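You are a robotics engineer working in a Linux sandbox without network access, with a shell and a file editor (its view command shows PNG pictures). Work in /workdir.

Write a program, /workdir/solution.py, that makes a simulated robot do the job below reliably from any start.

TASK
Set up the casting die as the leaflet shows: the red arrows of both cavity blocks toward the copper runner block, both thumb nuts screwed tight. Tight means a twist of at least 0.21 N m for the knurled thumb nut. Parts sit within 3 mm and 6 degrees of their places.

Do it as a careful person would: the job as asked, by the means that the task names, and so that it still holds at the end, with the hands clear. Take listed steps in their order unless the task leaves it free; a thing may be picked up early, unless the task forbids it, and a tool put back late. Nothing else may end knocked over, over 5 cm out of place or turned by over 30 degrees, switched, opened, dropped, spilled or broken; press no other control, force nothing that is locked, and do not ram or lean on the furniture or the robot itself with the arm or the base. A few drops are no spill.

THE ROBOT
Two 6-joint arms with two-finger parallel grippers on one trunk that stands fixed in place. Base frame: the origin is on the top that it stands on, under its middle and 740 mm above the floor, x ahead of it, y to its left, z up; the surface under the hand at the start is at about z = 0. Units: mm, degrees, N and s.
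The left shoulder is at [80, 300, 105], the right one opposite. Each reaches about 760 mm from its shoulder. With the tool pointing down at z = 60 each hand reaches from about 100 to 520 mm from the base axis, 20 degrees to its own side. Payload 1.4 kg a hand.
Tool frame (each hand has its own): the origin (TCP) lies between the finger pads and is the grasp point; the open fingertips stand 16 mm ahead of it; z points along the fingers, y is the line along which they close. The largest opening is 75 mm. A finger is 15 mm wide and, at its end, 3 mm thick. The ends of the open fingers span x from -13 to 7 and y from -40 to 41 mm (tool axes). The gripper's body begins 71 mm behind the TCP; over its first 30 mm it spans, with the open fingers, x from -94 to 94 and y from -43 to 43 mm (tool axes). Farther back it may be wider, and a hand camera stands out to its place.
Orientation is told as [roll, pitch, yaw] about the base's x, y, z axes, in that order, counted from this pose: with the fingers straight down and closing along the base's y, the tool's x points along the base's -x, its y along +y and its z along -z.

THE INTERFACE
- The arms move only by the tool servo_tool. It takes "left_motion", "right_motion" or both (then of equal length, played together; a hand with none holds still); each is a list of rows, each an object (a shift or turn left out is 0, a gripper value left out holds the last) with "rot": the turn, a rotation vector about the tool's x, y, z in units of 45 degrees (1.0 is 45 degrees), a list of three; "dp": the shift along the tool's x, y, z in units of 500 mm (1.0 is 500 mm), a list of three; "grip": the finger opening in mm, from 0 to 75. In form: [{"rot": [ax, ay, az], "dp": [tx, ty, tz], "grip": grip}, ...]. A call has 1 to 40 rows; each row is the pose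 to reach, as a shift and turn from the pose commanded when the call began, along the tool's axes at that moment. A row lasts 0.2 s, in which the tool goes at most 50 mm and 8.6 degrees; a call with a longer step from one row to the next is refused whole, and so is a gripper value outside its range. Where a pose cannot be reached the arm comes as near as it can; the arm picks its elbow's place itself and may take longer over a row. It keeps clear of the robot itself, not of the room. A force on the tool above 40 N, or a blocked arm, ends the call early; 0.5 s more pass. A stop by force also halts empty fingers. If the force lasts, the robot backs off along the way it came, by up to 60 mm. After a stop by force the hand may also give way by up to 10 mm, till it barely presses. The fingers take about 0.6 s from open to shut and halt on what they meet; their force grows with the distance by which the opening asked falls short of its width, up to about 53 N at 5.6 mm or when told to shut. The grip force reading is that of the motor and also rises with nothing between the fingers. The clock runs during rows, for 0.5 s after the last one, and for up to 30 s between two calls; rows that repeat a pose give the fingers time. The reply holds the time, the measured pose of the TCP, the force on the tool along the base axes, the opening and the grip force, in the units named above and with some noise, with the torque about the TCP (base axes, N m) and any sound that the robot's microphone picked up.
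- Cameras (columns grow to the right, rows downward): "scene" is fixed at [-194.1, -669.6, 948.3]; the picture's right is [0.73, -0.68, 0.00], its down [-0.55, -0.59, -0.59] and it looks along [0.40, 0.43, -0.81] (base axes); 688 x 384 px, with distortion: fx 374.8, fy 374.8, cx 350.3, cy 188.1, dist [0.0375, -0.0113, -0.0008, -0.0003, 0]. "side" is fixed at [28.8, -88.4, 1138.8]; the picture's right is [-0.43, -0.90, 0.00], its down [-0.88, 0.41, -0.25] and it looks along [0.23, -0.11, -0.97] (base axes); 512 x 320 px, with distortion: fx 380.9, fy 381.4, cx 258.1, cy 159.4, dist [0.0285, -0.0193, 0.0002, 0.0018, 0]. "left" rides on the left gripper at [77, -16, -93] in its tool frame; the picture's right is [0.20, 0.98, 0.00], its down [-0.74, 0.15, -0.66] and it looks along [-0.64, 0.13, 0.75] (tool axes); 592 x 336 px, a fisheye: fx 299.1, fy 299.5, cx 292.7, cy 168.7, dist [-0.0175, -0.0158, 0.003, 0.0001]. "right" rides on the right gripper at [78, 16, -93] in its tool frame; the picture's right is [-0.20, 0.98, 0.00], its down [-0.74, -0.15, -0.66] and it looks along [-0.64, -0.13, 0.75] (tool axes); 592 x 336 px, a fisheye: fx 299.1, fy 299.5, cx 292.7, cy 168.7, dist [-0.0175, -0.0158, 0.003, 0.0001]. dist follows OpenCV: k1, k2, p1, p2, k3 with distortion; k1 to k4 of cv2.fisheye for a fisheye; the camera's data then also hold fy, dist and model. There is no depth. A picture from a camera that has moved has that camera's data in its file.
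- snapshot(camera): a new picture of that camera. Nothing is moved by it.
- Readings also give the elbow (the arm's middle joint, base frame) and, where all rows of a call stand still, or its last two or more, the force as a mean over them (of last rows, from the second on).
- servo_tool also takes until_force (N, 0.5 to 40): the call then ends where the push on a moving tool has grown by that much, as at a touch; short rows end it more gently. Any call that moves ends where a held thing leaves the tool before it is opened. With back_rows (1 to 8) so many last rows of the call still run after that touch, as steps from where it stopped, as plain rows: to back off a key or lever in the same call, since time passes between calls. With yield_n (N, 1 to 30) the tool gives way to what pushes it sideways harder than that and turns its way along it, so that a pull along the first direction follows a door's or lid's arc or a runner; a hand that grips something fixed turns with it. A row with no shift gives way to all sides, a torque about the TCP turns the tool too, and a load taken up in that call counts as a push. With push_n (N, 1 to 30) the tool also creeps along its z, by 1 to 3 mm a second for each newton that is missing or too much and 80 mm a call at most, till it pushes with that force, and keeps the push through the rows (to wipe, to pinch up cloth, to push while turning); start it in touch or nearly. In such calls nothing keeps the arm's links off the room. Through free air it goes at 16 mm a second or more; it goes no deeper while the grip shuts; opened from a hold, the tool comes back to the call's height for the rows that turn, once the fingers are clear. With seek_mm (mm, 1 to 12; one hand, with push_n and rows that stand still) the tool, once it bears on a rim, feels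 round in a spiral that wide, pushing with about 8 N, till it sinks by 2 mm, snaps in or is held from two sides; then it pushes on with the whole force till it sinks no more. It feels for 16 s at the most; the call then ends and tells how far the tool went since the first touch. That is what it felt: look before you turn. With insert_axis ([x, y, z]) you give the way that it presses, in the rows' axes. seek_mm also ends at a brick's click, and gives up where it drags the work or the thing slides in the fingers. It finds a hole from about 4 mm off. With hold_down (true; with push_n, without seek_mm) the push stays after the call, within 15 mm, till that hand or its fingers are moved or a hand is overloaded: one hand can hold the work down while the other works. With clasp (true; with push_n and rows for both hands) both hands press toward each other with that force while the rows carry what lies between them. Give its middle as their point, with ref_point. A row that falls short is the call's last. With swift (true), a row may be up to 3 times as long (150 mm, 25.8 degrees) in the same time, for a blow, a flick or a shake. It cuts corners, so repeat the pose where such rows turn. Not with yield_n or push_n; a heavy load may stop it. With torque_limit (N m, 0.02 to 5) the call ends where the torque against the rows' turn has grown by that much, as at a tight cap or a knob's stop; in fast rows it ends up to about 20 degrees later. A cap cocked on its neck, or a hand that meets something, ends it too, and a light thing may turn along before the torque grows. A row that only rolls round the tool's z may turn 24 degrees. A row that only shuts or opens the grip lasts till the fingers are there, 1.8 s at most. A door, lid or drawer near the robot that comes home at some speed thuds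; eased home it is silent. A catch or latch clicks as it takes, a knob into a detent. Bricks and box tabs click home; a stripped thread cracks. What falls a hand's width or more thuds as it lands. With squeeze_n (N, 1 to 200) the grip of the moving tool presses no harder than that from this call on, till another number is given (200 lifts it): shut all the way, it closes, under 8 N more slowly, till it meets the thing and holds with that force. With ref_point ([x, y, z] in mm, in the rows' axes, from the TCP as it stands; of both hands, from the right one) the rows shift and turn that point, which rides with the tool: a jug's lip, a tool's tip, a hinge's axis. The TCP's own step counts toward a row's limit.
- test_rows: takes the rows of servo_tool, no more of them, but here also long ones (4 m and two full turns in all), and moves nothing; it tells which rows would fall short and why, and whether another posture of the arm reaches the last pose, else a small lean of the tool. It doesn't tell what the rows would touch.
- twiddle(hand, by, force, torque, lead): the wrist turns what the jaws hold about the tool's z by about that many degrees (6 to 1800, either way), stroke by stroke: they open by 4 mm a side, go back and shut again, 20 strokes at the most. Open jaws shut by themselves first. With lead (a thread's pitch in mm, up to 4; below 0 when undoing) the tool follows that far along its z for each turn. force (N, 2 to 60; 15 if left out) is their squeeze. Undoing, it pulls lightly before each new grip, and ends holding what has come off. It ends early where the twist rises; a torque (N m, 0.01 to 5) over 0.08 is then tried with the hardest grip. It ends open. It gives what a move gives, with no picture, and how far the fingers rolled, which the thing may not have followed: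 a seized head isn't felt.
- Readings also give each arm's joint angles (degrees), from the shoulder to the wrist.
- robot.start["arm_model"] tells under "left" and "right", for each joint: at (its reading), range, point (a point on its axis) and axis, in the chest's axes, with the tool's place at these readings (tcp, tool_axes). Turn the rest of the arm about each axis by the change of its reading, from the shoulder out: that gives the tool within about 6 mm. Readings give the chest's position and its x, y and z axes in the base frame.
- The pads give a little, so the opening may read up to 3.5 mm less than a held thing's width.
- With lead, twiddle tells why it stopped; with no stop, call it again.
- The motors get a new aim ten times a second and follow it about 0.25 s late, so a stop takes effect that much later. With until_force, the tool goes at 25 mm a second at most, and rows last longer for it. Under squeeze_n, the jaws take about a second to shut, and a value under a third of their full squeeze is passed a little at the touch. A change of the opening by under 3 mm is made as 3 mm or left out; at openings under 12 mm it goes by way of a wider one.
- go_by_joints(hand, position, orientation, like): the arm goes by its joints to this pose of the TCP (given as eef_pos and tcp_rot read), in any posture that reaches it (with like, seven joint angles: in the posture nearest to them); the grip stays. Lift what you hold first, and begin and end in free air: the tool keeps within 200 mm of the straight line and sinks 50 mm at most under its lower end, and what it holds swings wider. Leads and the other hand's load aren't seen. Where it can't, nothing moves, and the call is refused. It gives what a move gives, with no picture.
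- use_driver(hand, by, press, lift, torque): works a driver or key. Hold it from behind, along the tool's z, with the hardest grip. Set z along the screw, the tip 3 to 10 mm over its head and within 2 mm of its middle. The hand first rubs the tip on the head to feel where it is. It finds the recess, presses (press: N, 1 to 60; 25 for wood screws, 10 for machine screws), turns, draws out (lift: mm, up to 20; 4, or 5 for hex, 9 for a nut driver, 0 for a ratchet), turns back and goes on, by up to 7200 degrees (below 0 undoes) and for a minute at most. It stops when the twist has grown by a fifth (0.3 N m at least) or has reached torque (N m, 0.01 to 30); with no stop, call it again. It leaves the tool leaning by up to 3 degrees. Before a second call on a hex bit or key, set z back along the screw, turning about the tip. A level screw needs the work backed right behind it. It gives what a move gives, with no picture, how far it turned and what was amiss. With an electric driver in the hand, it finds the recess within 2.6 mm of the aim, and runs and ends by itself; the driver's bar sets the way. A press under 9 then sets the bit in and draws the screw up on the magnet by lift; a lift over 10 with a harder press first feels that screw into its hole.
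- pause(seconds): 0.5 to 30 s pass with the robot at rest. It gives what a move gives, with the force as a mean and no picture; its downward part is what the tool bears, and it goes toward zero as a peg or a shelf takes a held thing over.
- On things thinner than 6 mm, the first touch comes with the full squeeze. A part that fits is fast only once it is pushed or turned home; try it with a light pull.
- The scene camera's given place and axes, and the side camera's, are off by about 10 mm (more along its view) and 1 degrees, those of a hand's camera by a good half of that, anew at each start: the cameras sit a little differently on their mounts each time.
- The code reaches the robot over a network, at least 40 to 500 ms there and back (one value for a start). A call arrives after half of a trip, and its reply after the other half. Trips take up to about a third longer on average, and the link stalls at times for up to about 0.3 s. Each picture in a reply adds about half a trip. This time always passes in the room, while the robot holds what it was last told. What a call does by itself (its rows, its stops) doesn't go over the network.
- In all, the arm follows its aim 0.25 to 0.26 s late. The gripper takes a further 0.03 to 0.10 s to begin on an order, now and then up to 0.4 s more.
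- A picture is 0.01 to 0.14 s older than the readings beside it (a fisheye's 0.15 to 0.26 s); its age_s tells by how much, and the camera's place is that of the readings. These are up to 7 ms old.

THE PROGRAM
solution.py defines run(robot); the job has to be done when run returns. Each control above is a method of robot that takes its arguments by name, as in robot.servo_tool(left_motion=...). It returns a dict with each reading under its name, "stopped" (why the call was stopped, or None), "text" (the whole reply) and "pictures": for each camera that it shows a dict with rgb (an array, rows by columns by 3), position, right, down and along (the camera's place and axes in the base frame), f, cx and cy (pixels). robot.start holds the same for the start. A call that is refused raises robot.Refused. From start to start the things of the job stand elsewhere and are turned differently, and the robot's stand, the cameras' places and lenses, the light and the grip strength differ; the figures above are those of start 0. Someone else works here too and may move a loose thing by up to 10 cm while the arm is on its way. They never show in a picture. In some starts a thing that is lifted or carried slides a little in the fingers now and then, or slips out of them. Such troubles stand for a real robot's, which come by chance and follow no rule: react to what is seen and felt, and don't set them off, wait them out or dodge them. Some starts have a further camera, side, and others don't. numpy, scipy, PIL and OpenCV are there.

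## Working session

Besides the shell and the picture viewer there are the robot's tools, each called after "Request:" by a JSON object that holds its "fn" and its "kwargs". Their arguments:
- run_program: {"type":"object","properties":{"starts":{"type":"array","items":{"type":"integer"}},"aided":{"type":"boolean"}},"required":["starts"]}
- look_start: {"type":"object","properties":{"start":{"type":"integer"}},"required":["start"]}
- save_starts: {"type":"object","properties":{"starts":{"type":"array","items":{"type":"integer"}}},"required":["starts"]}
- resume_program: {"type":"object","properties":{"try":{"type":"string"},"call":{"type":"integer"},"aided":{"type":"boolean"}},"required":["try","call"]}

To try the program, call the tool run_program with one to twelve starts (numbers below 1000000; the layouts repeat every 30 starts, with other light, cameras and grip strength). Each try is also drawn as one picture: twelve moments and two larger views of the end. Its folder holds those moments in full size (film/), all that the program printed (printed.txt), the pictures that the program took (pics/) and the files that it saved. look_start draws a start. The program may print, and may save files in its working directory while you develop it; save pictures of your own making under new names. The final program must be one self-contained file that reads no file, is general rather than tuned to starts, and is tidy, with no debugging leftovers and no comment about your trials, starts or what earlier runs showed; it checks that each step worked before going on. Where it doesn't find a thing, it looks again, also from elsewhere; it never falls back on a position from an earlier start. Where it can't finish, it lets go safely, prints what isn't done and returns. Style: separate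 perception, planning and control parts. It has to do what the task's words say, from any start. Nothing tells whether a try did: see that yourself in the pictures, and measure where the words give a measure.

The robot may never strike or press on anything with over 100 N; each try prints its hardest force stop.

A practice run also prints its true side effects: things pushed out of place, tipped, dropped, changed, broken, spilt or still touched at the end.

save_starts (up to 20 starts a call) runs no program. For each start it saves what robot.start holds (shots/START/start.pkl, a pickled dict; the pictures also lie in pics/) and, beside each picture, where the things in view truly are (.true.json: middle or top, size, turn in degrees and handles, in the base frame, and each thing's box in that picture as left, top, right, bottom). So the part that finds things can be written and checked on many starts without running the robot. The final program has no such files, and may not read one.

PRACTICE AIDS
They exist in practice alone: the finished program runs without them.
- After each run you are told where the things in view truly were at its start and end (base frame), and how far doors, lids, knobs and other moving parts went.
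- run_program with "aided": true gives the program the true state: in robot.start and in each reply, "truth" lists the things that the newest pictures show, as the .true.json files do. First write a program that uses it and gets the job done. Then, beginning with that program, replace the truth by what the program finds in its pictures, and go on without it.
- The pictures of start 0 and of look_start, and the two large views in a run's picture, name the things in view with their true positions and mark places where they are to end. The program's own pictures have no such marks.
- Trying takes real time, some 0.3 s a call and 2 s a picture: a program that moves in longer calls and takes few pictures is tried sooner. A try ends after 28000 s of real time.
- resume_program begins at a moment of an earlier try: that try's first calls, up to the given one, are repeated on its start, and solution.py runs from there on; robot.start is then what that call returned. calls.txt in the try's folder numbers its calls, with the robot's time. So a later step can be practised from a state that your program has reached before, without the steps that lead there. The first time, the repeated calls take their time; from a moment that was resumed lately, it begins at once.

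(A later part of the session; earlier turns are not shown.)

View /workdir/v/a.png

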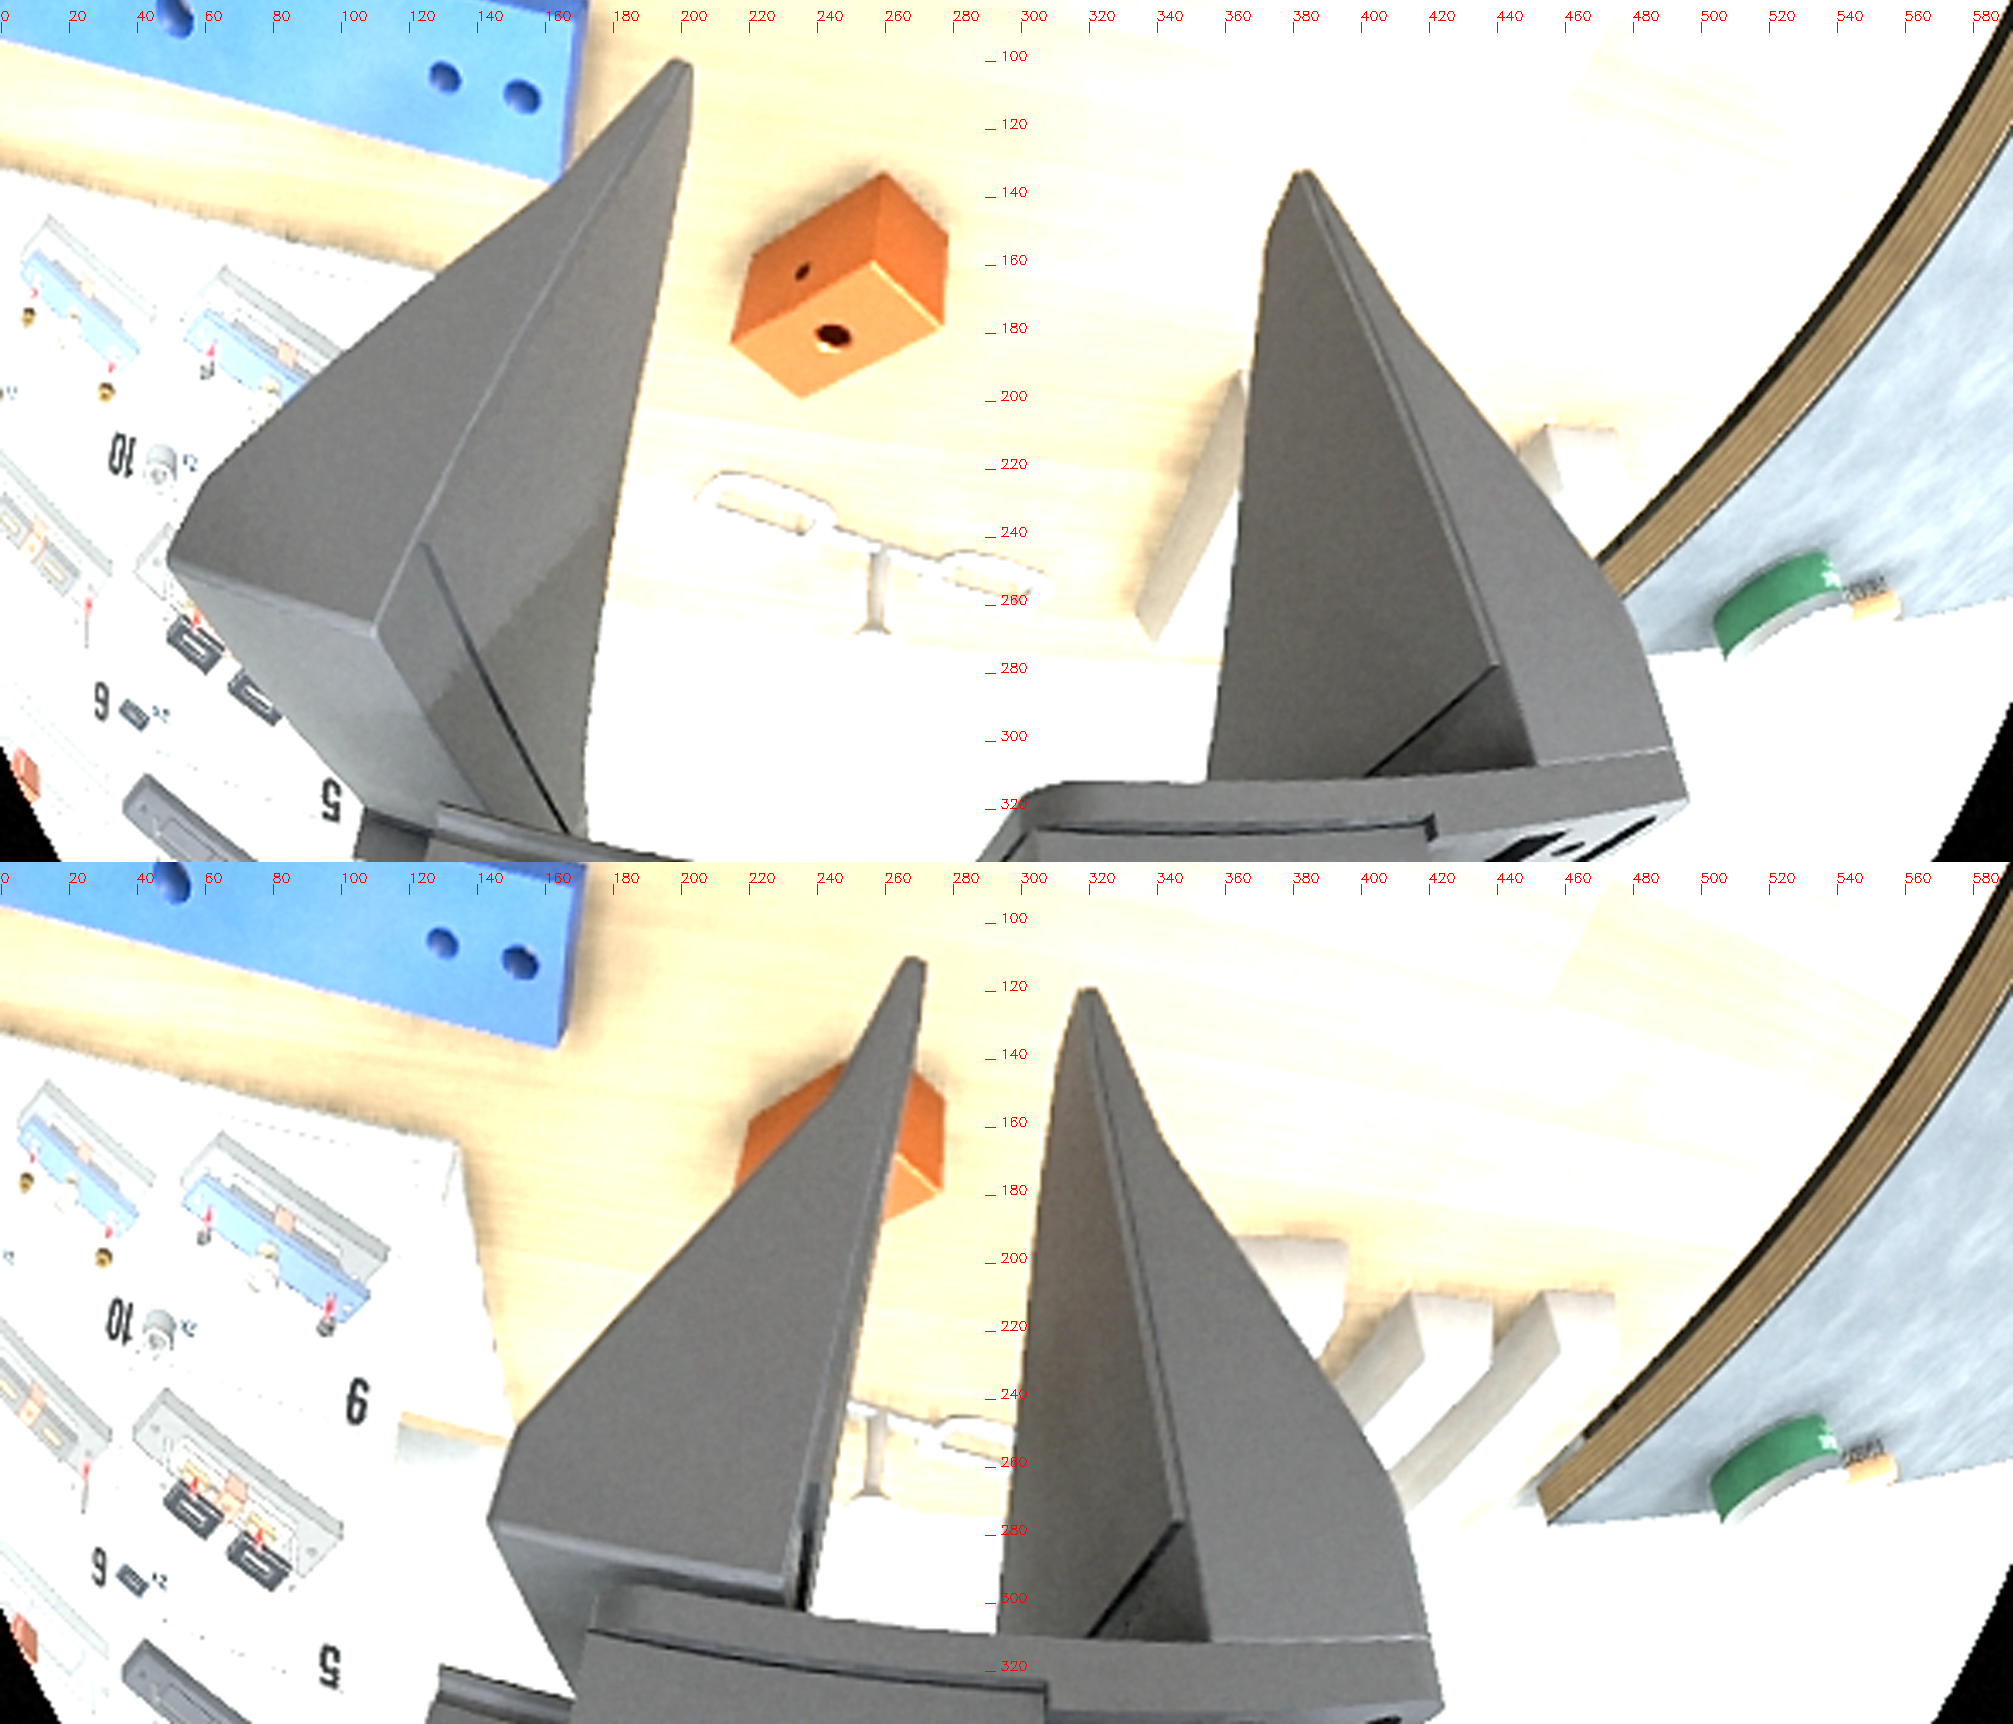

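```bash
cd /workdir; ls; wc -l *.py; cat lib0.py kin0.py lib1.py
```

```text
__pycache__
bundle0.py
geo0.py
kin0.py
lib0.py
lib1.py
pics
runs
shots
solution.py
start0
t1.py
t2.py
t3.py
t4.py
t5.py
t6.py
t_list.py
tools_montage.py
v
vis0.py
   41 bundle0.py
  112 geo0.py
   34 kin0.py
   24 lib0.py
   93 lib1.py
   25 solution.py
   12 t1.py
   22 t2.py
   28 t3.py
    9 t4.py
   24 t5.py
   40 t6.py
    7 t_list.py
   12 tools_montage.py
   88 vis0.py
  571 total
import numpy as np, pickle, os
from scipy.spatial.transform import Rotation as Rot
R0=np.diag([-1.,1,-1])
def rpy2R(r): return Rot.from_euler('xyz',r,degrees=True).as_matrix()@R0
def R2rpy(R): return Rot.from_matrix(R@R0).as_euler('xyz',degrees=True)
class Arm:
    def __init__(s,robot,side):
        s.r=robot;s.side=side;s.last=robot.start
        s.p=np.array(robot.start[side+'_eef_pos'],float);s.R=rpy2R(robot.start[side+'_tcp_rot'])
    def rows(s,p,R,step=40,rstep=7.5,grip=None,hold=0):
        d=s.R.T@(np.array(p,float)-s.p); rv=Rot.from_matrix(s.R.T@R).as_rotvec(degrees=True)
        n=max(1,int(np.ceil(max(np.linalg.norm(d)/step,np.linalg.norm(rv)/rstep))))
        rows=[dict(dp=(d*k/n/500).tolist(),rot=(rv*k/n/45).tolist()) for k in range(1,n+1)]
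        rows+= [dict(rows[-1]) for _ in range(hold)]
        if grip is not None:
            for r in rows: r['grip']=grip
        return rows
    def go(s,p,rpy=None,grip=None,hold=0,step=40,**kw):
        R=s.R if rpy is None else rpy2R(rpy)
        rows=s.rows(p,R,grip=grip,hold=hold,step=step)
        o=s.r.servo_tool(**{s.side+'_motion':rows},**kw)
        s.p=np.array(p,float);s.R=R;s.last=o
        print(s.side,'cmd',np.round(p,1),np.round(R2rpy(R),1),'got',o[s.side+'_eef_pos'],o[s.side+'_tcp_rot'],'F',o[s.side+'_contact_force'],'J',o[s.side+'_joint angles'],'gap',o[s.side+'_finger_gap'],o['stopped'],list(o['pictures']),o['time_s'])
        return o
import numpy as np
from scipy.spatial.transform import Rotation as Rot
def rod(a,t):
    K=np.array([[0,-a[2],a[1]],[a[2],0,-a[0]],[-a[1],a[0],0]])
    return np.eye(3)+np.sin(t)*K+(1-np.cos(t))*K@K
IDX=[0,1,3,4,5,6]
class Kin:
    def __init__(s,start,side):
        m=start['arm_model'][side]
        s.at=np.array(m['at'])[IDX];s.lim=np.array(m['range'])[IDX]
        s.pt=np.array(m['point'])[IDX]+np.array([0,0,105.]);s.ax=np.array(m['axis'])[IDX]
        s.ax/=np.linalg.norm(s.ax,axis=1)[:,None]
        s.p0=np.array(m['tcp'])+[0,0,105.];s.R0=Rot.from_matrix(np.array(m['tool_axes']).T).as_matrix()
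    def fk(s,q,jac=False):
        R=np.eye(3);t=np.zeros(3);A=[];P=[]
        for i in range(6):
            A.append(R@s.ax[i]);P.append(R@s.pt[i]+t)
            Ri=rod(s.ax[i],np.radians(q[i]-s.at[i]))
            t=t+R@(s.pt[i]-Ri@s.pt[i]);R=R@Ri
        p=R@s.p0+t;R=R@s.R0
        if jac:
            A=np.array(A);J=np.vstack([np.cross(A,p-np.array(P)).T,A.T])
            return p,R,J
        return p,R
    def ik(s,p,R,q0):
        q=np.array(q0,float)
        for it in range(60):
            pp,RR,J=s.fk(q,True)
            e=np.r_[p-pp,200*Rot.from_matrix(R@RR.T).as_rotvec()]
            if np.abs(e).max()<1e-3: return q,True
            J=J.copy();J[3:]*=200
            d=np.degrees(np.linalg.solve(J.T@J+25*np.eye(6),J.T@e))
            q+=d*min(1,20/np.abs(d).max())
        return q,False
import numpy as np, pickle, os, json
from scipy.spatial.transform import Rotation as Rot
from kin0 import Kin,IDX,rod
from lib0 import rpy2R,R2rpy
np.set_printoptions(precision=2,suppress=True,linewidth=200)
LOG=[]
def log(kind,kw,o):
    LOG.append((kind,kw,o))
def dump(): pickle.dump(LOG,open('log.pkl','wb'))
class Arm:
    def __init__(s,robot,side):
        s.r=robot;s.side=side;s.last=robot.start;s.K=Kin(robot.start,side)
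        s.p=np.array(robot.start[side+'_eef_pos'],float);s.R=rpy2R(robot.start[side+'_tcp_rot'])
        c=robot.start['pictures'].get(side)
        if c is not None:
            s.cp=s.R.T@(c['position']-s.p); s.cR=s.R.T@np.array([c['right'],c['down'],c['along']]).T
        s.verbose=True
    @property
    def q(s): return np.array(s.last[s.side+'_joint angles'])[IDX]
    @property
    def mp(s): return np.array(s.last[s.side+'_eef_pos'])
    @property
    def mR(s): return rpy2R(s.last[s.side+'_tcp_rot'])
    def ok(s,p,R,m=2):
        q,c=s.K.ik(np.array(p,float),R,[0,25,76,79,90,0])
        return c and np.all(q>s.K.lim[:,0]+m) and np.all(q<s.K.lim[:,1]-m),q
    def call(s,name,**kw):
        o=getattr(s.r,name)(**kw); log(name,dict(kw,cmd=(s.side,s.p.copy(),s.R.copy())),o)
        if s.side+'_eef_pos' in o: s.last=o
        return o
    def rep(s,tag=''):
        o=s.last
        qc=s.ok(s.p,s.R)[1]
        if s.verbose: print(tag,s.side,'cmd',s.p,R2rpy(s.R),'err',s.mp-s.p,'qerr',s.q-qc,'F',o[s.side+'_contact_force'],'T',o[s.side+'_ft_torque'],'gap',o[s.side+'_finger_gap'],o[s.side+'_finger_force'],o['stopped'],o['time_s'])
    def jump(s,p,R):
        o=s.call('go_by_joints',hand=s.side,position=list(map(float,p)),orientation=R2rpy(R).tolist())
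        s.p=np.array(p,float);s.R=R;s.rep('jump');return o
    def rows(s,p,R,step=40,rstep=7.5,grip=None,hold=0):
        d=s.R.T@(np.array(p,float)-s.p); rv=Rot.from_matrix(s.R.T@R).as_rotvec(degrees=True)
        n=max(1,int(np.ceil(max(np.linalg.norm(d)/step,np.linalg.norm(rv)/rstep))))
        rows=[dict(dp=(d*k/n/500).tolist(),rot=(rv*k/n/45).tolist()) for k in range(1,n+1)]
        rows+= [dict(rows[-1]) for _ in range(hold)]
        if grip is not None:
            for r in rows: r['grip']=grip
        return rows
    def go(s,p,R=None,grip=None,hold=0,step=40,**kw):
        R=s.R if R is None else R
        rows=s.rows(p,R,grip=grip,hold=hold,step=step)
        o=s.call('servo_tool',**{s.side+'_motion':rows},**kw)
        s.p=np.array(p,float);s.R=R;s.rep('go')
        for l in o['text'].split('\n'):
            if not any(l.startswith(k) for k in o) and 'joints allow' not in l: print('   >>',l)
        return o
    def goq(s,q,grip=None,hold=1):
        q0=s.ok(s.p,s.R)[1]
        for n in range(1,200):
            P=[s.K.fk(q0+(q-q0)*k/n) for k in range(n+1)]
            if all(np.linalg.norm(a[0]-b[0])<42 and Rot.from_matrix(a[1].T@b[1]).magnitude()<np.radians(8) for a,b in zip(P,P[1:])): break
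        P=P[1:]+[P[-1]]*hold
        for i in range(0,len(P),40):
            rows=[dict(dp=(s.R.T@(p-s.p)/500).tolist(),rot=(Rot.from_matrix(s.R.T@R).as_rotvec(degrees=True)/45).tolist()) for p,R in P[i:i+40]]
            if grip is not None:
                for r in rows:r['grip']=grip
            o=s.call('servo_tool',**{s.side+'_motion':rows})
            s.p,s.R=P[i:i+40][-1]
        s.rep('goq')
        for l in o['text'].split('\n'):
            if not any(l.startswith(k) for k in o) and 'joints allow' not in l: print('   >>',l)
    def snap(s,cam=None):
        return s.call('snapshot',camera=cam or s.side)
    def view(s,target,dist,az,tilt,row=-10):
        """tool pose so that the camera sees target from dist; az: heading of the view, tilt: from the vertical"""
        # tool with yaw az, pitched such that ray (row deg above image centre) has the tilt
        R=rpy2R([0,0,az])@Rot.from_euler('y',-(tilt-(40+row)),degrees=True).as_matrix()
        Rc=R@s.cR
        d=Rc@np.array([0,np.sin(np.radians(row)),np.cos(np.radians(row))])
        return np.array(target)-dist*d-R@s.cp,R
def _qs(s,Q,grip=None,**kw):
    P=[s.K.fk(q) for q in Q]
    rows=[dict(dp=(s.R.T@(p-s.p)/500).tolist(),rot=(Rot.from_matrix(s.R.T@R).as_rotvec(degrees=True)/45).tolist()) for p,R in P]
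    if grip is not None:
        for r in rows:r['grip']=grip
    o=s.call('servo_tool',**{s.side+'_motion':rows},**kw)
    s.p,s.R=P[-1]
    return o
Arm.qs=_qs
def _qm(s):
    q=s.q;p,R,J=s.K.fk(q,True)
    e=np.r_[s.mp-p,np.degrees(Rot.from_matrix(s.mR@R.T).as_rotvec())]
    J=J.copy();J[:3]*=np.pi/180
    A=np.r_[J/np.array([.08,.08,.08,.04,.04,.04])[:,None],np.eye(6)/.04]
    return q+np.linalg.lstsq(A,np.r_[e/np.array([.08,.08,.08,.04,.04,.04]),np.zeros(6)],rcond=None)[0]
Arm.qm=property(_qm)
```

```bash
cd /workdir; cat vis0.py geo0.py
```

```text
import numpy as np, cv2, pickle
from scipy.spatial.transform import Rotation as Rot
from scipy.spatial import ConvexHull
np.set_printoptions(precision=2,suppress=True,linewidth=200)
def pose(p=(0,0,0),R=None):
    T=np.eye(4);T[:3,3]=p
    if R is not None:T[:3,:3]=R
    return T
def rotv(v): return cv2.Rodrigues(np.asarray(v,float))[0]
def flat(x,y,yaw,z=0): return pose([x,y,z],rotv([0,0,np.radians(yaw)]))
def inv(T): return pose(-T[:3,:3].T@T[:3,3],T[:3,:3].T)
def app(T,P): return np.asarray(P)@T[:3,:3].T+T[:3,3]
def tw(d): return pose(d[:3],rotv(np.radians(d[3:])))
def untw(T): return np.r_[T[:3,3],Rot.from_matrix(T[:3,:3]).as_rotvec(degrees=True)]
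class Pic:
    def __init__(s,d):
        s.d=d;s.rgb=d['rgb'];s.f=np.array([d['f'],d['fy']]);s.c=np.array([d['cx'],d['cy']]);s.k=d['dist']
        s.T=pose(d['position'],Rot.from_matrix(np.array([d['right'],d['down'],d['along']]).T).as_matrix())
        s.img=cv2.GaussianBlur(np.sqrt(s.rgb.astype(np.float32)+10)*20,(0,0),0.6)
        s.h,s.w=s.rgb.shape[:2]
    def proj(s,P):
        r=np.hypot(P[...,0],P[...,1])+1e-9;t=np.arctan2(r,P[...,2]);t2=np.minimum(t*t,2.2);k=s.k
        td=t*(1+t2*(k[0]+t2*(k[1]+t2*(k[2]+t2*k[3]))))
        return P[...,:2]*(td/r)[...,None]*s.f+s.c
    def rays(s,uv):
        m=(np.asarray(uv,float)-s.c)/s.f;td=np.linalg.norm(m,axis=-1)+1e-9;t=td.copy();k=s.k
        for _ in range(8):
            t2=t*t;t=td/(1+t2*(k[0]+t2*(k[1]+t2*(k[2]+t2*k[3]))))
        return np.concatenate([m*(np.sin(t)/td)[...,None],np.cos(t)[...,None]],-1)
    def inside(s,uv,m=3):
        return (uv[...,0]>m)&(uv[...,0]<s.w-1-m)&(uv[...,1]>m)&(uv[...,1]<s.h-1-m)&(np.linalg.norm(uv-s.c,axis=-1)<300)
class Shape:
    def __init__(s,step=3.): s.P=[];s.D=[];s.solids=[];s.limbs=[];s.step=step;s.tag=[];s.cur=''
    def line(s,a,b,n=None):
        a=np.array(a,float);b=np.array(b,float);L=np.linalg.norm(b-a);n=n or max(2,int(round(L/s.step)))
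        for t in (np.arange(n)+.5)/n: s.P.append(a+(b-a)*t);s.D.append((b-a)/L);s.tag.append(s.cur)
    def loop(s,C,n=None):
        for i,(a,b) in enumerate(zip(C,list(C[1:])+[C[0]])): s.line(a,b,None if n is None else n[i%len(n)])
    def rect(s,x0,x1,y0,y1,z,n=None): s.loop([(x0,y0,z),(x1,y0,z),(x1,y1,z),(x0,y1,z)],n)
    def ring(s,x,y,z,r,n=16):
        for a in np.arange(n)*2*np.pi/n: s.P.append(np.array([x+r*np.cos(a),y+r*np.sin(a),z]));s.D.append(np.array([-np.sin(a),np.cos(a),0]));s.tag.append(s.cur)
    def limb(s,x,y,z0,z1,r0,r1=None,n=6):
        for t in (np.arange(n)+.5)/n: s.limbs.append((x,y,z0+(z1-z0)*t,r0+((r1 or r0)-r0)*t,((r1 or r0)-r0)/(z1-z0)))
    def solid(s,V): s.solids.append(np.unique(np.round(ConvexHull(V).equations,6),axis=0))
    def sbox(s,x0,x1,y0,y1,z0,z1): s.solid([(x,y,z) for x in(x0,x1) for y in(y0,y1) for z in(z0,z1)])
    def sdrum(s,x,y,z0,z1,r0,r1=None):
        a=np.arange(14)*2*np.pi/14
        s.solid([(x+r*np.cos(t),y+r*np.sin(t),z) for t in a for r,z in((r0,z0),(r1 or r0,z1))])
    def samples(s,eye):
        P=np.array(s.P).reshape(-1,3);D=np.array(s.D).reshape(-1,3)
        if s.limbs:
            L=np.array(s.limbs);v=eye[:2]-L[:,:2];d=np.linalg.norm(v,axis=1);a=np.arctan2(v[:,1],v[:,0])
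            b=np.arccos(np.clip((L[:,3]+L[:,4]*(eye[2]-L[:,2]))/d,-1,1))
            for sg in(1,-1):
                c,sn=np.cos(a+sg*b),np.sin(a+sg*b)
                P=np.r_[P,np.c_[L[:,0]+L[:,3]*c,L[:,1]+L[:,3]*sn,L[:,2]]];D=np.r_[D,np.c_[L[:,4]*c,L[:,4]*sn,np.ones(len(L))]]
        return P,D
    def hides(s,P,eye,grow=-0.15):
        h=np.zeros(len(P),bool);V=eye-P
        for E in s.solids:
            a=P@E[:,:3].T+E[:,3]-grow;b=V@E[:,:3].T
            t=-a/np.where(np.abs(b)<1e-9,1e-9,b)
            h|=np.maximum(np.where(b<0,t,0).max(1),0)<np.minimum(np.where(b>=0,t,1).min(1),1)
        return h
def normals(pic,T,P,D):
    uv=pic.proj(app(T,P));t=pic.proj(app(T,P+D*.3))-uv;L=np.linalg.norm(t,axis=1)+1e-9
    return uv,np.c_[t[:,1],-t[:,0]]/L[:,None]
def search(pic,uv,n,R,g0=3.):
    """best edge along each normal"""
    s=np.arange(-R-1,R+1.01,.5);t=np.c_[-n[:,1],n[:,0]]
    prof=0
    for k in(-1,0,1):
        q=(uv+k*t)[:,None]+s[None,:,None]*n[:,None]
        prof=prof+cv2.remap(pic.img,q[...,0].astype(np.float32),q[...,1].astype(np.float32),cv2.INTER_CUBIC,borderMode=cv2.BORDER_REPLICATE)/3
    g=np.linalg.norm(prof[:,2:]-prof[:,:-2],axis=2)/1.732;s=s[1:-1]
    pk=(g[:,1:-1]>=g[:,2:])&(g[:,1:-1]>g[:,:-2])
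    sc=np.where(pk,g[:,1:-1]/(g[:,1:-1]+12)*np.exp(-.5*(s[1:-1]/(R*.6))**2),0)
    i=sc.argmax(1)+1;r=np.arange(len(g));a,b,c=g[r,i-1],g[r,i],g[r,i+1]
    off=s[i]+.5*np.clip(.5*(a-c)/np.minimum(a-2*b+c,-1e-6),-1,1)
    w=np.where(sc.max(1)>0,b*b/(b*b+g0*g0*4),0)*(b>g0)
    return off,w
def draw(pic,items,scale=3,box=None,gamma=.7):
    im=cv2.resize((255*(pic.rgb[...,::-1]/255.)**gamma).astype(np.uint8),None,fx=scale,fy=scale,interpolation=cv2.INTER_CUBIC)
    for uv,col in items:
        for p in uv: cv2.circle(im,tuple(np.round(((p+.5)*scale-.5)*16).astype(int).tolist()),14,col,-1,cv2.LINE_AA,4)
    if box is not None:
        x0,y0,x1,y1=[max(0,int(v*scale)) for v in box];im=im[y0:y1,x0:x1]
    return im
from vis0 import *
from scipy.optimize import least_squares
def bolster(g):
    s=Shape();H=g['H'];a,b=g['a'],g['b'];pa,pb,pd=g['pa'],g['pb'],g['pd'];ca,cd=g['ca'],g['cd']
    s.cur='top';s.rect(-a,a,-b,b,H,(40,16));s.cur='foot';s.rect(-a,a,-b,b,0,(20,8))
    s.cur='vert'
    for x in(-a,a):
        for y in(-b,b): s.line((x,y,0),(x,y,H),4)
    s.cur='pocket';s.rect(-pa,pa,-pb,pb,H,(30,12))
    for sg in(1,-1):
        s.cur='floor';s.rect(sg*ca,sg*pa,-pb,pb,H-pd,(12,12))
        s.cur='hole';s.ring(sg*g['hx'],0,H,g['hr'],12)
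        s.cur='stud';s.ring(sg*g['sx'],0,g['sz'],g['sr']-.8,8);s.ring(sg*g['sx'],0,g['tz'],g['sr'],8)
        s.limb(sg*g['sx'],0,g['tz'],g['sz']-1,g['sr'],n=6);s.limb(sg*g['sx'],0,H,g['tz'],g['sr2'],n=6)
        s.sdrum(sg*g['sx'],0,H,g['sz']-1,g['sr2'])
        s.sbox(sg*pa,sg*a,-b,b,0,H);s.sbox(-a,a,sg*pb,sg*b,0,H);s.sbox(sg*ca,sg*pa,-b,b,0,H-pd)
    s.cur='cfloor';s.rect(-ca,ca,-pb,pb,H-cd,(6,10));s.sbox(-a,a,-b,b,0,H-cd)
    return s
G_BOL=dict(H=24,a=135,b=45,pa=86,pb=26,pd=6,ca=15,cd=12,hx=120,hr=5.5,sx=100,sz=90,sr=4,sr2=4,tz=66)
def plate(g):
    s=Shape();H=g['H'];a,b=g['a'],g['b']
    s.rect(-a,a,-b,b,H,(40,12));s.rect(-a,a,-b,b,0,(20,6))
    for x in(-a,a):
        for y in(-b,b): s.line((x,y,0),(x,y,H),2)
    for sg in(1,-1):
        s.ring(sg*g['hx'],0,H,g['hr'],12);s.ring(sg*g['sx'],0,H,g['sr'],12)
    s.ring(0,0,H,g['cr'],16);s.sbox(-a,a,-b,b,0,H)
    return s
G_PL=dict(H=12,a=132,b=26,hx=120,hr=5.5,sx=100,sr=5,cr=7)
def orient_maps(pic):
    gx=cv2.Sobel(pic.img,cv2.CV_32F,1,0)/4;gy=cv2.Sobel(pic.img,cv2.CV_32F,0,1)/4
    a=(gx*gx).mean(2);b=(gx*gy).mean(2);c=(gy*gy).mean(2);m=a+c
    ang=.5*np.arctan2(2*b,a-c);st=m/(m+100)
    return [st*np.maximum(np.cos(2*(ang-k*np.pi/8)),0)**3 for k in range(8)]
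def anneal(pic,sh,T,sig,mask,rng=np.random.default_rng(0),tols=(14,9,6,4,2.5,1.5),N=2500):
    if not hasattr(pic,'om'): pic.om=orient_maps(pic)
    eye=inv(T)[:3,3];P,D=sh.samples(eye);v=~sh.hides(P,eye);P,D=P[v],D[v]
    uv,n=normals(pic,T,P,D);k=np.round(np.arctan2(n[:,1],n[:,0])/(np.pi/8)).astype(int)%8
    Pc=app(T,P);cen=Pc.mean(0);X=rng.normal(size=(N,6))*sig
    for tol in tols:
        M=np.array([cv2.GaussianBlur(cv2.dilate(m.astype(np.float32),np.ones((int(tol)|1,)*2)),(0,0),tol/2) for m in pic.om]);M[:,mask]=.25;M[:,[0,-1]]=.2;M[:,:,[0,-1]]=.2
        Rs=Rot.from_rotvec(X[:,3:],degrees=True).as_matrix()
        Q=np.einsum('nij,pj->npi',Rs,Pc)+X[:,None,:3]
        u=np.round(pic.proj(Q)).astype(int)
        sc=M[k,np.clip(u[...,1],0,pic.h-1),np.clip(u[...,0],0,pic.w-1)].mean(1)-.002*((X/sig)**2).sum(1)
        o=np.argsort(-sc)[:N//25];E=X[o]
        C=np.cov(E.T)*.5+np.diag((sig*.01)**2)
        X=E[rng.integers(0,len(E),N)]+rng.multivariate_normal(np.zeros(6),C,N);X[:len(E)]=E
    return tw(E[0])@T,sc[o[0]]
def measure(pic,sh,T,mask,R):
    eye=inv(T)[:3,3];P,D=sh.samples(eye);uv,n=normals(pic,T,P,D)
    v=~sh.hides(P,eye)&pic.inside(uv);u=np.round(uv[v]).astype(int);v[v]=~mask[u[:,1],u[:,0]]
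    i=np.flatnonzero(v)
    if len(i)==0: return i,uv[i],n[i],np.zeros(0),P[i],np.zeros(0)
    off,w=search(pic,uv[i],n[i],R)
    return i,uv[i]+off[:,None]*n[i],n[i],w,P[i],off
def refine(pic,items,Tc,mask,Rs=(5,3,2,2)):
    """items: (shape,world pose); Tc world->camera"""
    for R in Rs:
        ms=[measure(pic,sh,Tc@W,mask,R) for sh,W in items]
        q=np.concatenate([m[1] for m in ms]);n=np.concatenate([m[2] for m in ms]);w=np.concatenate([m[3] for m in ms]);P=np.concatenate([app(W,m[4]) for m,(sh,W) in zip(ms,items)])
        f=lambda x:((pic.proj(app(tw(x)@Tc,P))-q)*n).sum(1)*np.sqrt(w)
        r=least_squares(lambda x:np.r_[f(x),x*.01],np.zeros(6),loss='cauchy',f_scale=R/6)
        Tc=tw(r.x)@Tc
    e=np.abs(r.fun[:-6])
    return Tc,np.mean((e<.7)&(w>.1)),len(e)
def load(run):
    L=pickle.load(open(f'runs/{run}/log.pkl','rb'));out=[];last=None
    for n,k,o in L:
        if n=='snapshot':
            p=Pic(o['pictures'][k['camera']]);p.side=k['camera'];p.state=last;p.cmd=k['cmd'];out.append(p)
        else: last=o
    return out
def masks(pics):
    M={}
    for s in('left','right'):
        A=np.array([p.rgb.max(2) for p in pics if p.side==s and p.state[s+'_finger_gap']>74])
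        m=(np.percentile(A,25,axis=0)<75)&(np.percentile(A,85,axis=0)<125)
        M[s]=cv2.dilate(cv2.morphologyEx(m.astype(np.uint8),cv2.MORPH_OPEN,np.ones((3,3))),np.ones((9,9)))>0
    return M
def block(s,a,b,H,n=(16,12),foot=True):
    s.rect(-a,a,-b,b,H,n)
    if foot:s.rect(-a,a,-b,b,0,n)
    for x in(-a,a):
        for y in(-b,b): s.line((x,y,0),(x,y,H),4)
def copper(g):
    s=Shape();block(s,g['a'],g['b'],g['H'],(10,16));s.ring(0,0,g['H'],g['r'],12);s.sbox(-g['a'],g['a'],-g['b'],g['b'],0,g['H']);return s
def core(g):
    s=Shape();block(s,g['a'],g['b'],g['H'],(14,6));s.sbox(-g['a'],g['a'],-g['b'],g['b'],0,g['H']);return s
def cover(g):
    s=Shape();a,b,H=g['a'],g['b'],g['H'];block(s,a,b,H);x0,x1,w=g['x0'],g['x1'],g['w']
    s.rect(x0,x1,-w,w,H,(14,6));s.rect(x0,x1,-w,w,0,(14,6))
    s.sbox(-a,x0,-b,b,0,H);s.sbox(x1,a,-b,b,0,H);s.sbox(-a,a,w,b,0,H);s.sbox(-a,a,-b,-w,0,H);return s
def cavity(g):
    s=Shape();a,b,H=g['a'],g['b'],g['H'];block(s,a,b,H);x0,x1,w=g['x0'],g['x1'],g['w'];z=H-g['d'];zf=H-g['D']
    s.rect(x0,x1,g['y0']-w,g['y0']+w,z,(14,6));s.rect(x0,x1,g['y0']-w,g['y0']+w,zf,(14,6))
    for sg in(1,-1): s.loop([(g['tx'],sg*g['ty'],H),(g['bx'],sg*g['ty']+g['tw'],H),(g['bx'],sg*g['ty']-g['tw'],H)],(3,))
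    s.rect(g['gx'],a,-g['gw'],g['gw'],H-g['gd'],(3,3))
    s.sbox(-a,x0,-b,b,0,z);s.sbox(x1,a,-b,b,0,z);s.sbox(-a,a,w,b,0,z);s.sbox(-a,a,-b,-w,0,z);s.sbox(-a,a,-b,b,0,zf)
    s.sbox(-a,a,b-2,b,0,H);s.sbox(-a,a,-b,2-b,0,H);s.sbox(a-2,a,-b,b,0,H-1);s.sbox(-a,-a+2,-b,b,0,H);return s
def drum(g):
    s=Shape();s.ring(0,0,g['H'],g['r'],28);s.ring(0,0,g['H'],g['ri'],16);s.ring(0,0,g['z0'],g['r'],28);s.limb(0,0,g['z0'],g['H'],g['r'],n=4);s.sdrum(0,0,g['z0'],g['H'],g['r'])
    if 'rs' in g:
        s.ring(0,0,0,g['rs'],16);s.limb(0,0,0,g['zs'],g['rs'],n=4);s.sdrum(0,0,0,g['zs'],g['rs'])
        s.sdrum(0,0,g['zs'],g['z0']+.1,g['rs'],g['r'])
    return s
def stand(g):
    s=Shape();a,b,H=g['a'],g['b'],g['H'];block(s,a,b,H,(12,40));s.sbox(-a,a,-b,b,0,H)
    for y in (g['y3'],g['y4']): s.ring(0,y,H,g['r2'],14)
    for y in (g['y1'],g['y2']):
        s.ring(0,y,66,g['rt'],12);s.limb(0,y,H,g['zt'],g['rp'],n=10);s.sdrum(0,y,H,g['zt'],g['rp']);s.ring(0,y,H,g['r1'],12)
    return s
```

```bash
cd /workdir; cat t5.py t6.py t_list.py tools_montage.py
```

```text
import vis0,geo0,bundle0,sys
from bundle0 import *
gam=float(sys.argv[1]);blur=float(sys.argv[2])
def search2(pic,uv,n,R,g0=3.):
    off,w=search(pic,uv,n,R,g0)
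    if not hasattr(pic,'lin'):
        pic.lin=((pic.rgb.astype(np.float32))/255)**gam
        if blur: pic.lin=cv2.GaussianBlur(pic.lin,(0,0),blur)
    s=np.arange(-2.5,2.51,.5);t=np.c_[-n[:,1],n[:,0]];prof=0
    for k in(-1,0,1):
        q=(uv+k*t+off[:,None]*n)[:,None]+s[None,:,None]*n[:,None]
        prof=prof+cv2.remap(pic.lin,q[...,0].astype(np.float32),q[...,1].astype(np.float32),cv2.INTER_CUBIC,borderMode=cv2.BORDER_REPLICATE)/3
    d=prof[:,2:]-prof[:,:-2];g=(d*d[:,4:5]).sum(2);g=np.maximum(g,0)**2;s=s[1:-1]
    o=np.zeros(len(g))
    for it in range(3):
        k=g*np.exp(-.5*((s-o[:,None])/1.3)**2);o=(k*s).sum(1)/(k.sum(1)+1e-20)
    return off+o,w
geo0.search=search2
pics=load('006_start1');M=masks(pics);pics=pics[18:]+load('005_start1')
Tc,G,OB=pickle.load(open('v/state2.pkl','rb'))
for p,T in zip(pics,Tc): p.Tc=T
cams=[p for p in pics if p.Tc is not None]
fixed={('bol','hx'),('cone','zs'),('bush','zs'),('stand','zt')};G['bol']['hx']=120
bundle(cams,G,OB[:-1],M,fixed,(2,2,2));pickle.dump(([p.Tc for p in pics],G,OB),open("v/state3.pkl","wb"))
from geo0 import *
from kin0 import *
from lib0 import rpy2R
pics=load('006_start1');pics=pics[18:]
Tc,G,OB=pickle.load(open('v/state3.pkl','rb'))
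st=pickle.load(open('shots/1/start.pkl','rb'))
for side in('left','right'):
    K=Kin(st,side);D=[]
    c=st['pictures'][side];Tt=pose(st[side+'_eef_pos'],rpy2R(st[side+'_tcp_rot']));X=inv(Tt)@Pic(c).T
    prev=None
    for p,T in zip(pics,Tc):
        if p.side!=side: continue
        q=np.array(p.state[side+'_joint angles'])[IDX];Tt=p.T@inv(X)
        q,_=K.ik(Tt[:3,3],Tt[:3,:3],q);qc,_=K.ik(p.cmd[1],p.cmd[2],q)
        if T is not None and prev is not None: D.append((q,np.sign(q-prev),inv(T),qc-q))
        prev=q
    def grav(q):
        # torque of point masses on each joint
        R=np.eye(3);t=np.zeros(3);A=[];P=[]
        for i in range(6):
            A.append(R@K.ax[i]);P.append(R@K.pt[i]+t)
            Ri=rod(K.ax[i],np.radians(q[i]-K.at[i]));t=t+R@(K.pt[i]-Ri@K.pt[i]);R=R@Ri
        tcp=R@K.p0+t;Rt=R@K.R0
        ms=[(1,1.4,(P[1]+P[2])/2),(2,1.0,(P[2]+P[3])/2),(3,.45,P[3]),(4,.4,P[4]),(5,.9,tcp+Rt@[-40,0,-100])]
        return np.array([sum(m*9.81*np.cross(c-P[j],[0,0,-1])@A[j]/1000 for l,m,c in ms if l>=j) for j in range(6)])
    TAU=[grav(d[0]) for d in D];print(side,len(D),'tau',np.mean(TAU,0),np.std(TAU,0))
    def res(x,use):
        x=x*use;out=[]
        for (q,dirn,T,e),tau in zip(D,TAU):
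            qq=q+x[:6]+x[12:18]*tau+x[18:24]*dirn+x[24:30]*np.tanh(tau/.05)+x[36:42]*(q-60)/100
            p,R=K.fk(qq);Tm=tw(x[30:36])@pose(p,R)@X@tw(x[6:12])
            d=untw(inv(X@inv(X))@inv(Tm)@T)
            # error at a point 150 mm ahead of the camera
            out.append(np.r_[app(tw(d),[0,0,170.])-[0,0,170],d[3:]*3])
        return np.array(out)
    for name,groups in [('none',[]),('off+cam',[0,1]),('+flex',[0,1,2]),('+dir',[0,1,3]),('+flex+dir',[0,1,2,3]),('+flex+dir+sign',[0,1,2,3,4]),('+flex+dir+base',[0,1,2,3,5]),('all',[0,1,2,3,4,5,6])]:
        use=np.zeros(42)
        for g in groups: use[6*g:6*g+6]=1
        r=least_squares(lambda x:np.r_[res(x,use).ravel(),x*.1],np.zeros(42),loss='soft_l1',f_scale=.5)
        e=res(r.x,use);print(name,'rms',1.48*np.median(np.abs(e),0)/[1,1,1,3,3,3]);print('    ',*[r.x[6*g:6*g+6] for g in groups])
import json,glob,pickle,numpy as np
for s in range(30):
    fs=sorted(glob.glob(f'shots/{s}/pics/*true.json'))
    if not fs: continue
    T=json.load(open(fs[0]))['things']
    st=pickle.load(open(f'shots/{s}/start.pkl','rb'))
    print(s,len(T),list(st['pictures']),' '.join(f"{t['name'].split()[-1][:4] if t['name'].split()[-1]!='block' else t['name'][:4]}({t['centre'][0]:.0f},{t['centre'][1]:.0f},{t['yaw']:.0f})" for t in T))
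import cv2,numpy as np,sys
def montage(files,out,cols=2,scale=1.0):
    ims=[cv2.imread(f) if isinstance(f,str) else f for f in files]
    ims=[cv2.resize(i,None,fx=scale,fy=scale,interpolation=cv2.INTER_CUBIC) for i in ims if i is not None]
    h=max(i.shape[0] for i in ims);w=max(i.shape[1] for i in ims)
    rows=(len(ims)+cols-1)//cols
    M=np.zeros((rows*h,cols*w,3),np.uint8)
    for k,i in enumerate(ims):
        M[k//cols*h:k//cols*h+i.shape[0],k%cols*w:k%cols*w+i.shape[1]]=i
    cv2.imwrite(out,M)
if __name__=='__main__':
    montage(sys.argv[4:],sys.argv[1],int(sys.argv[2]),float(sys.argv[3]))
```

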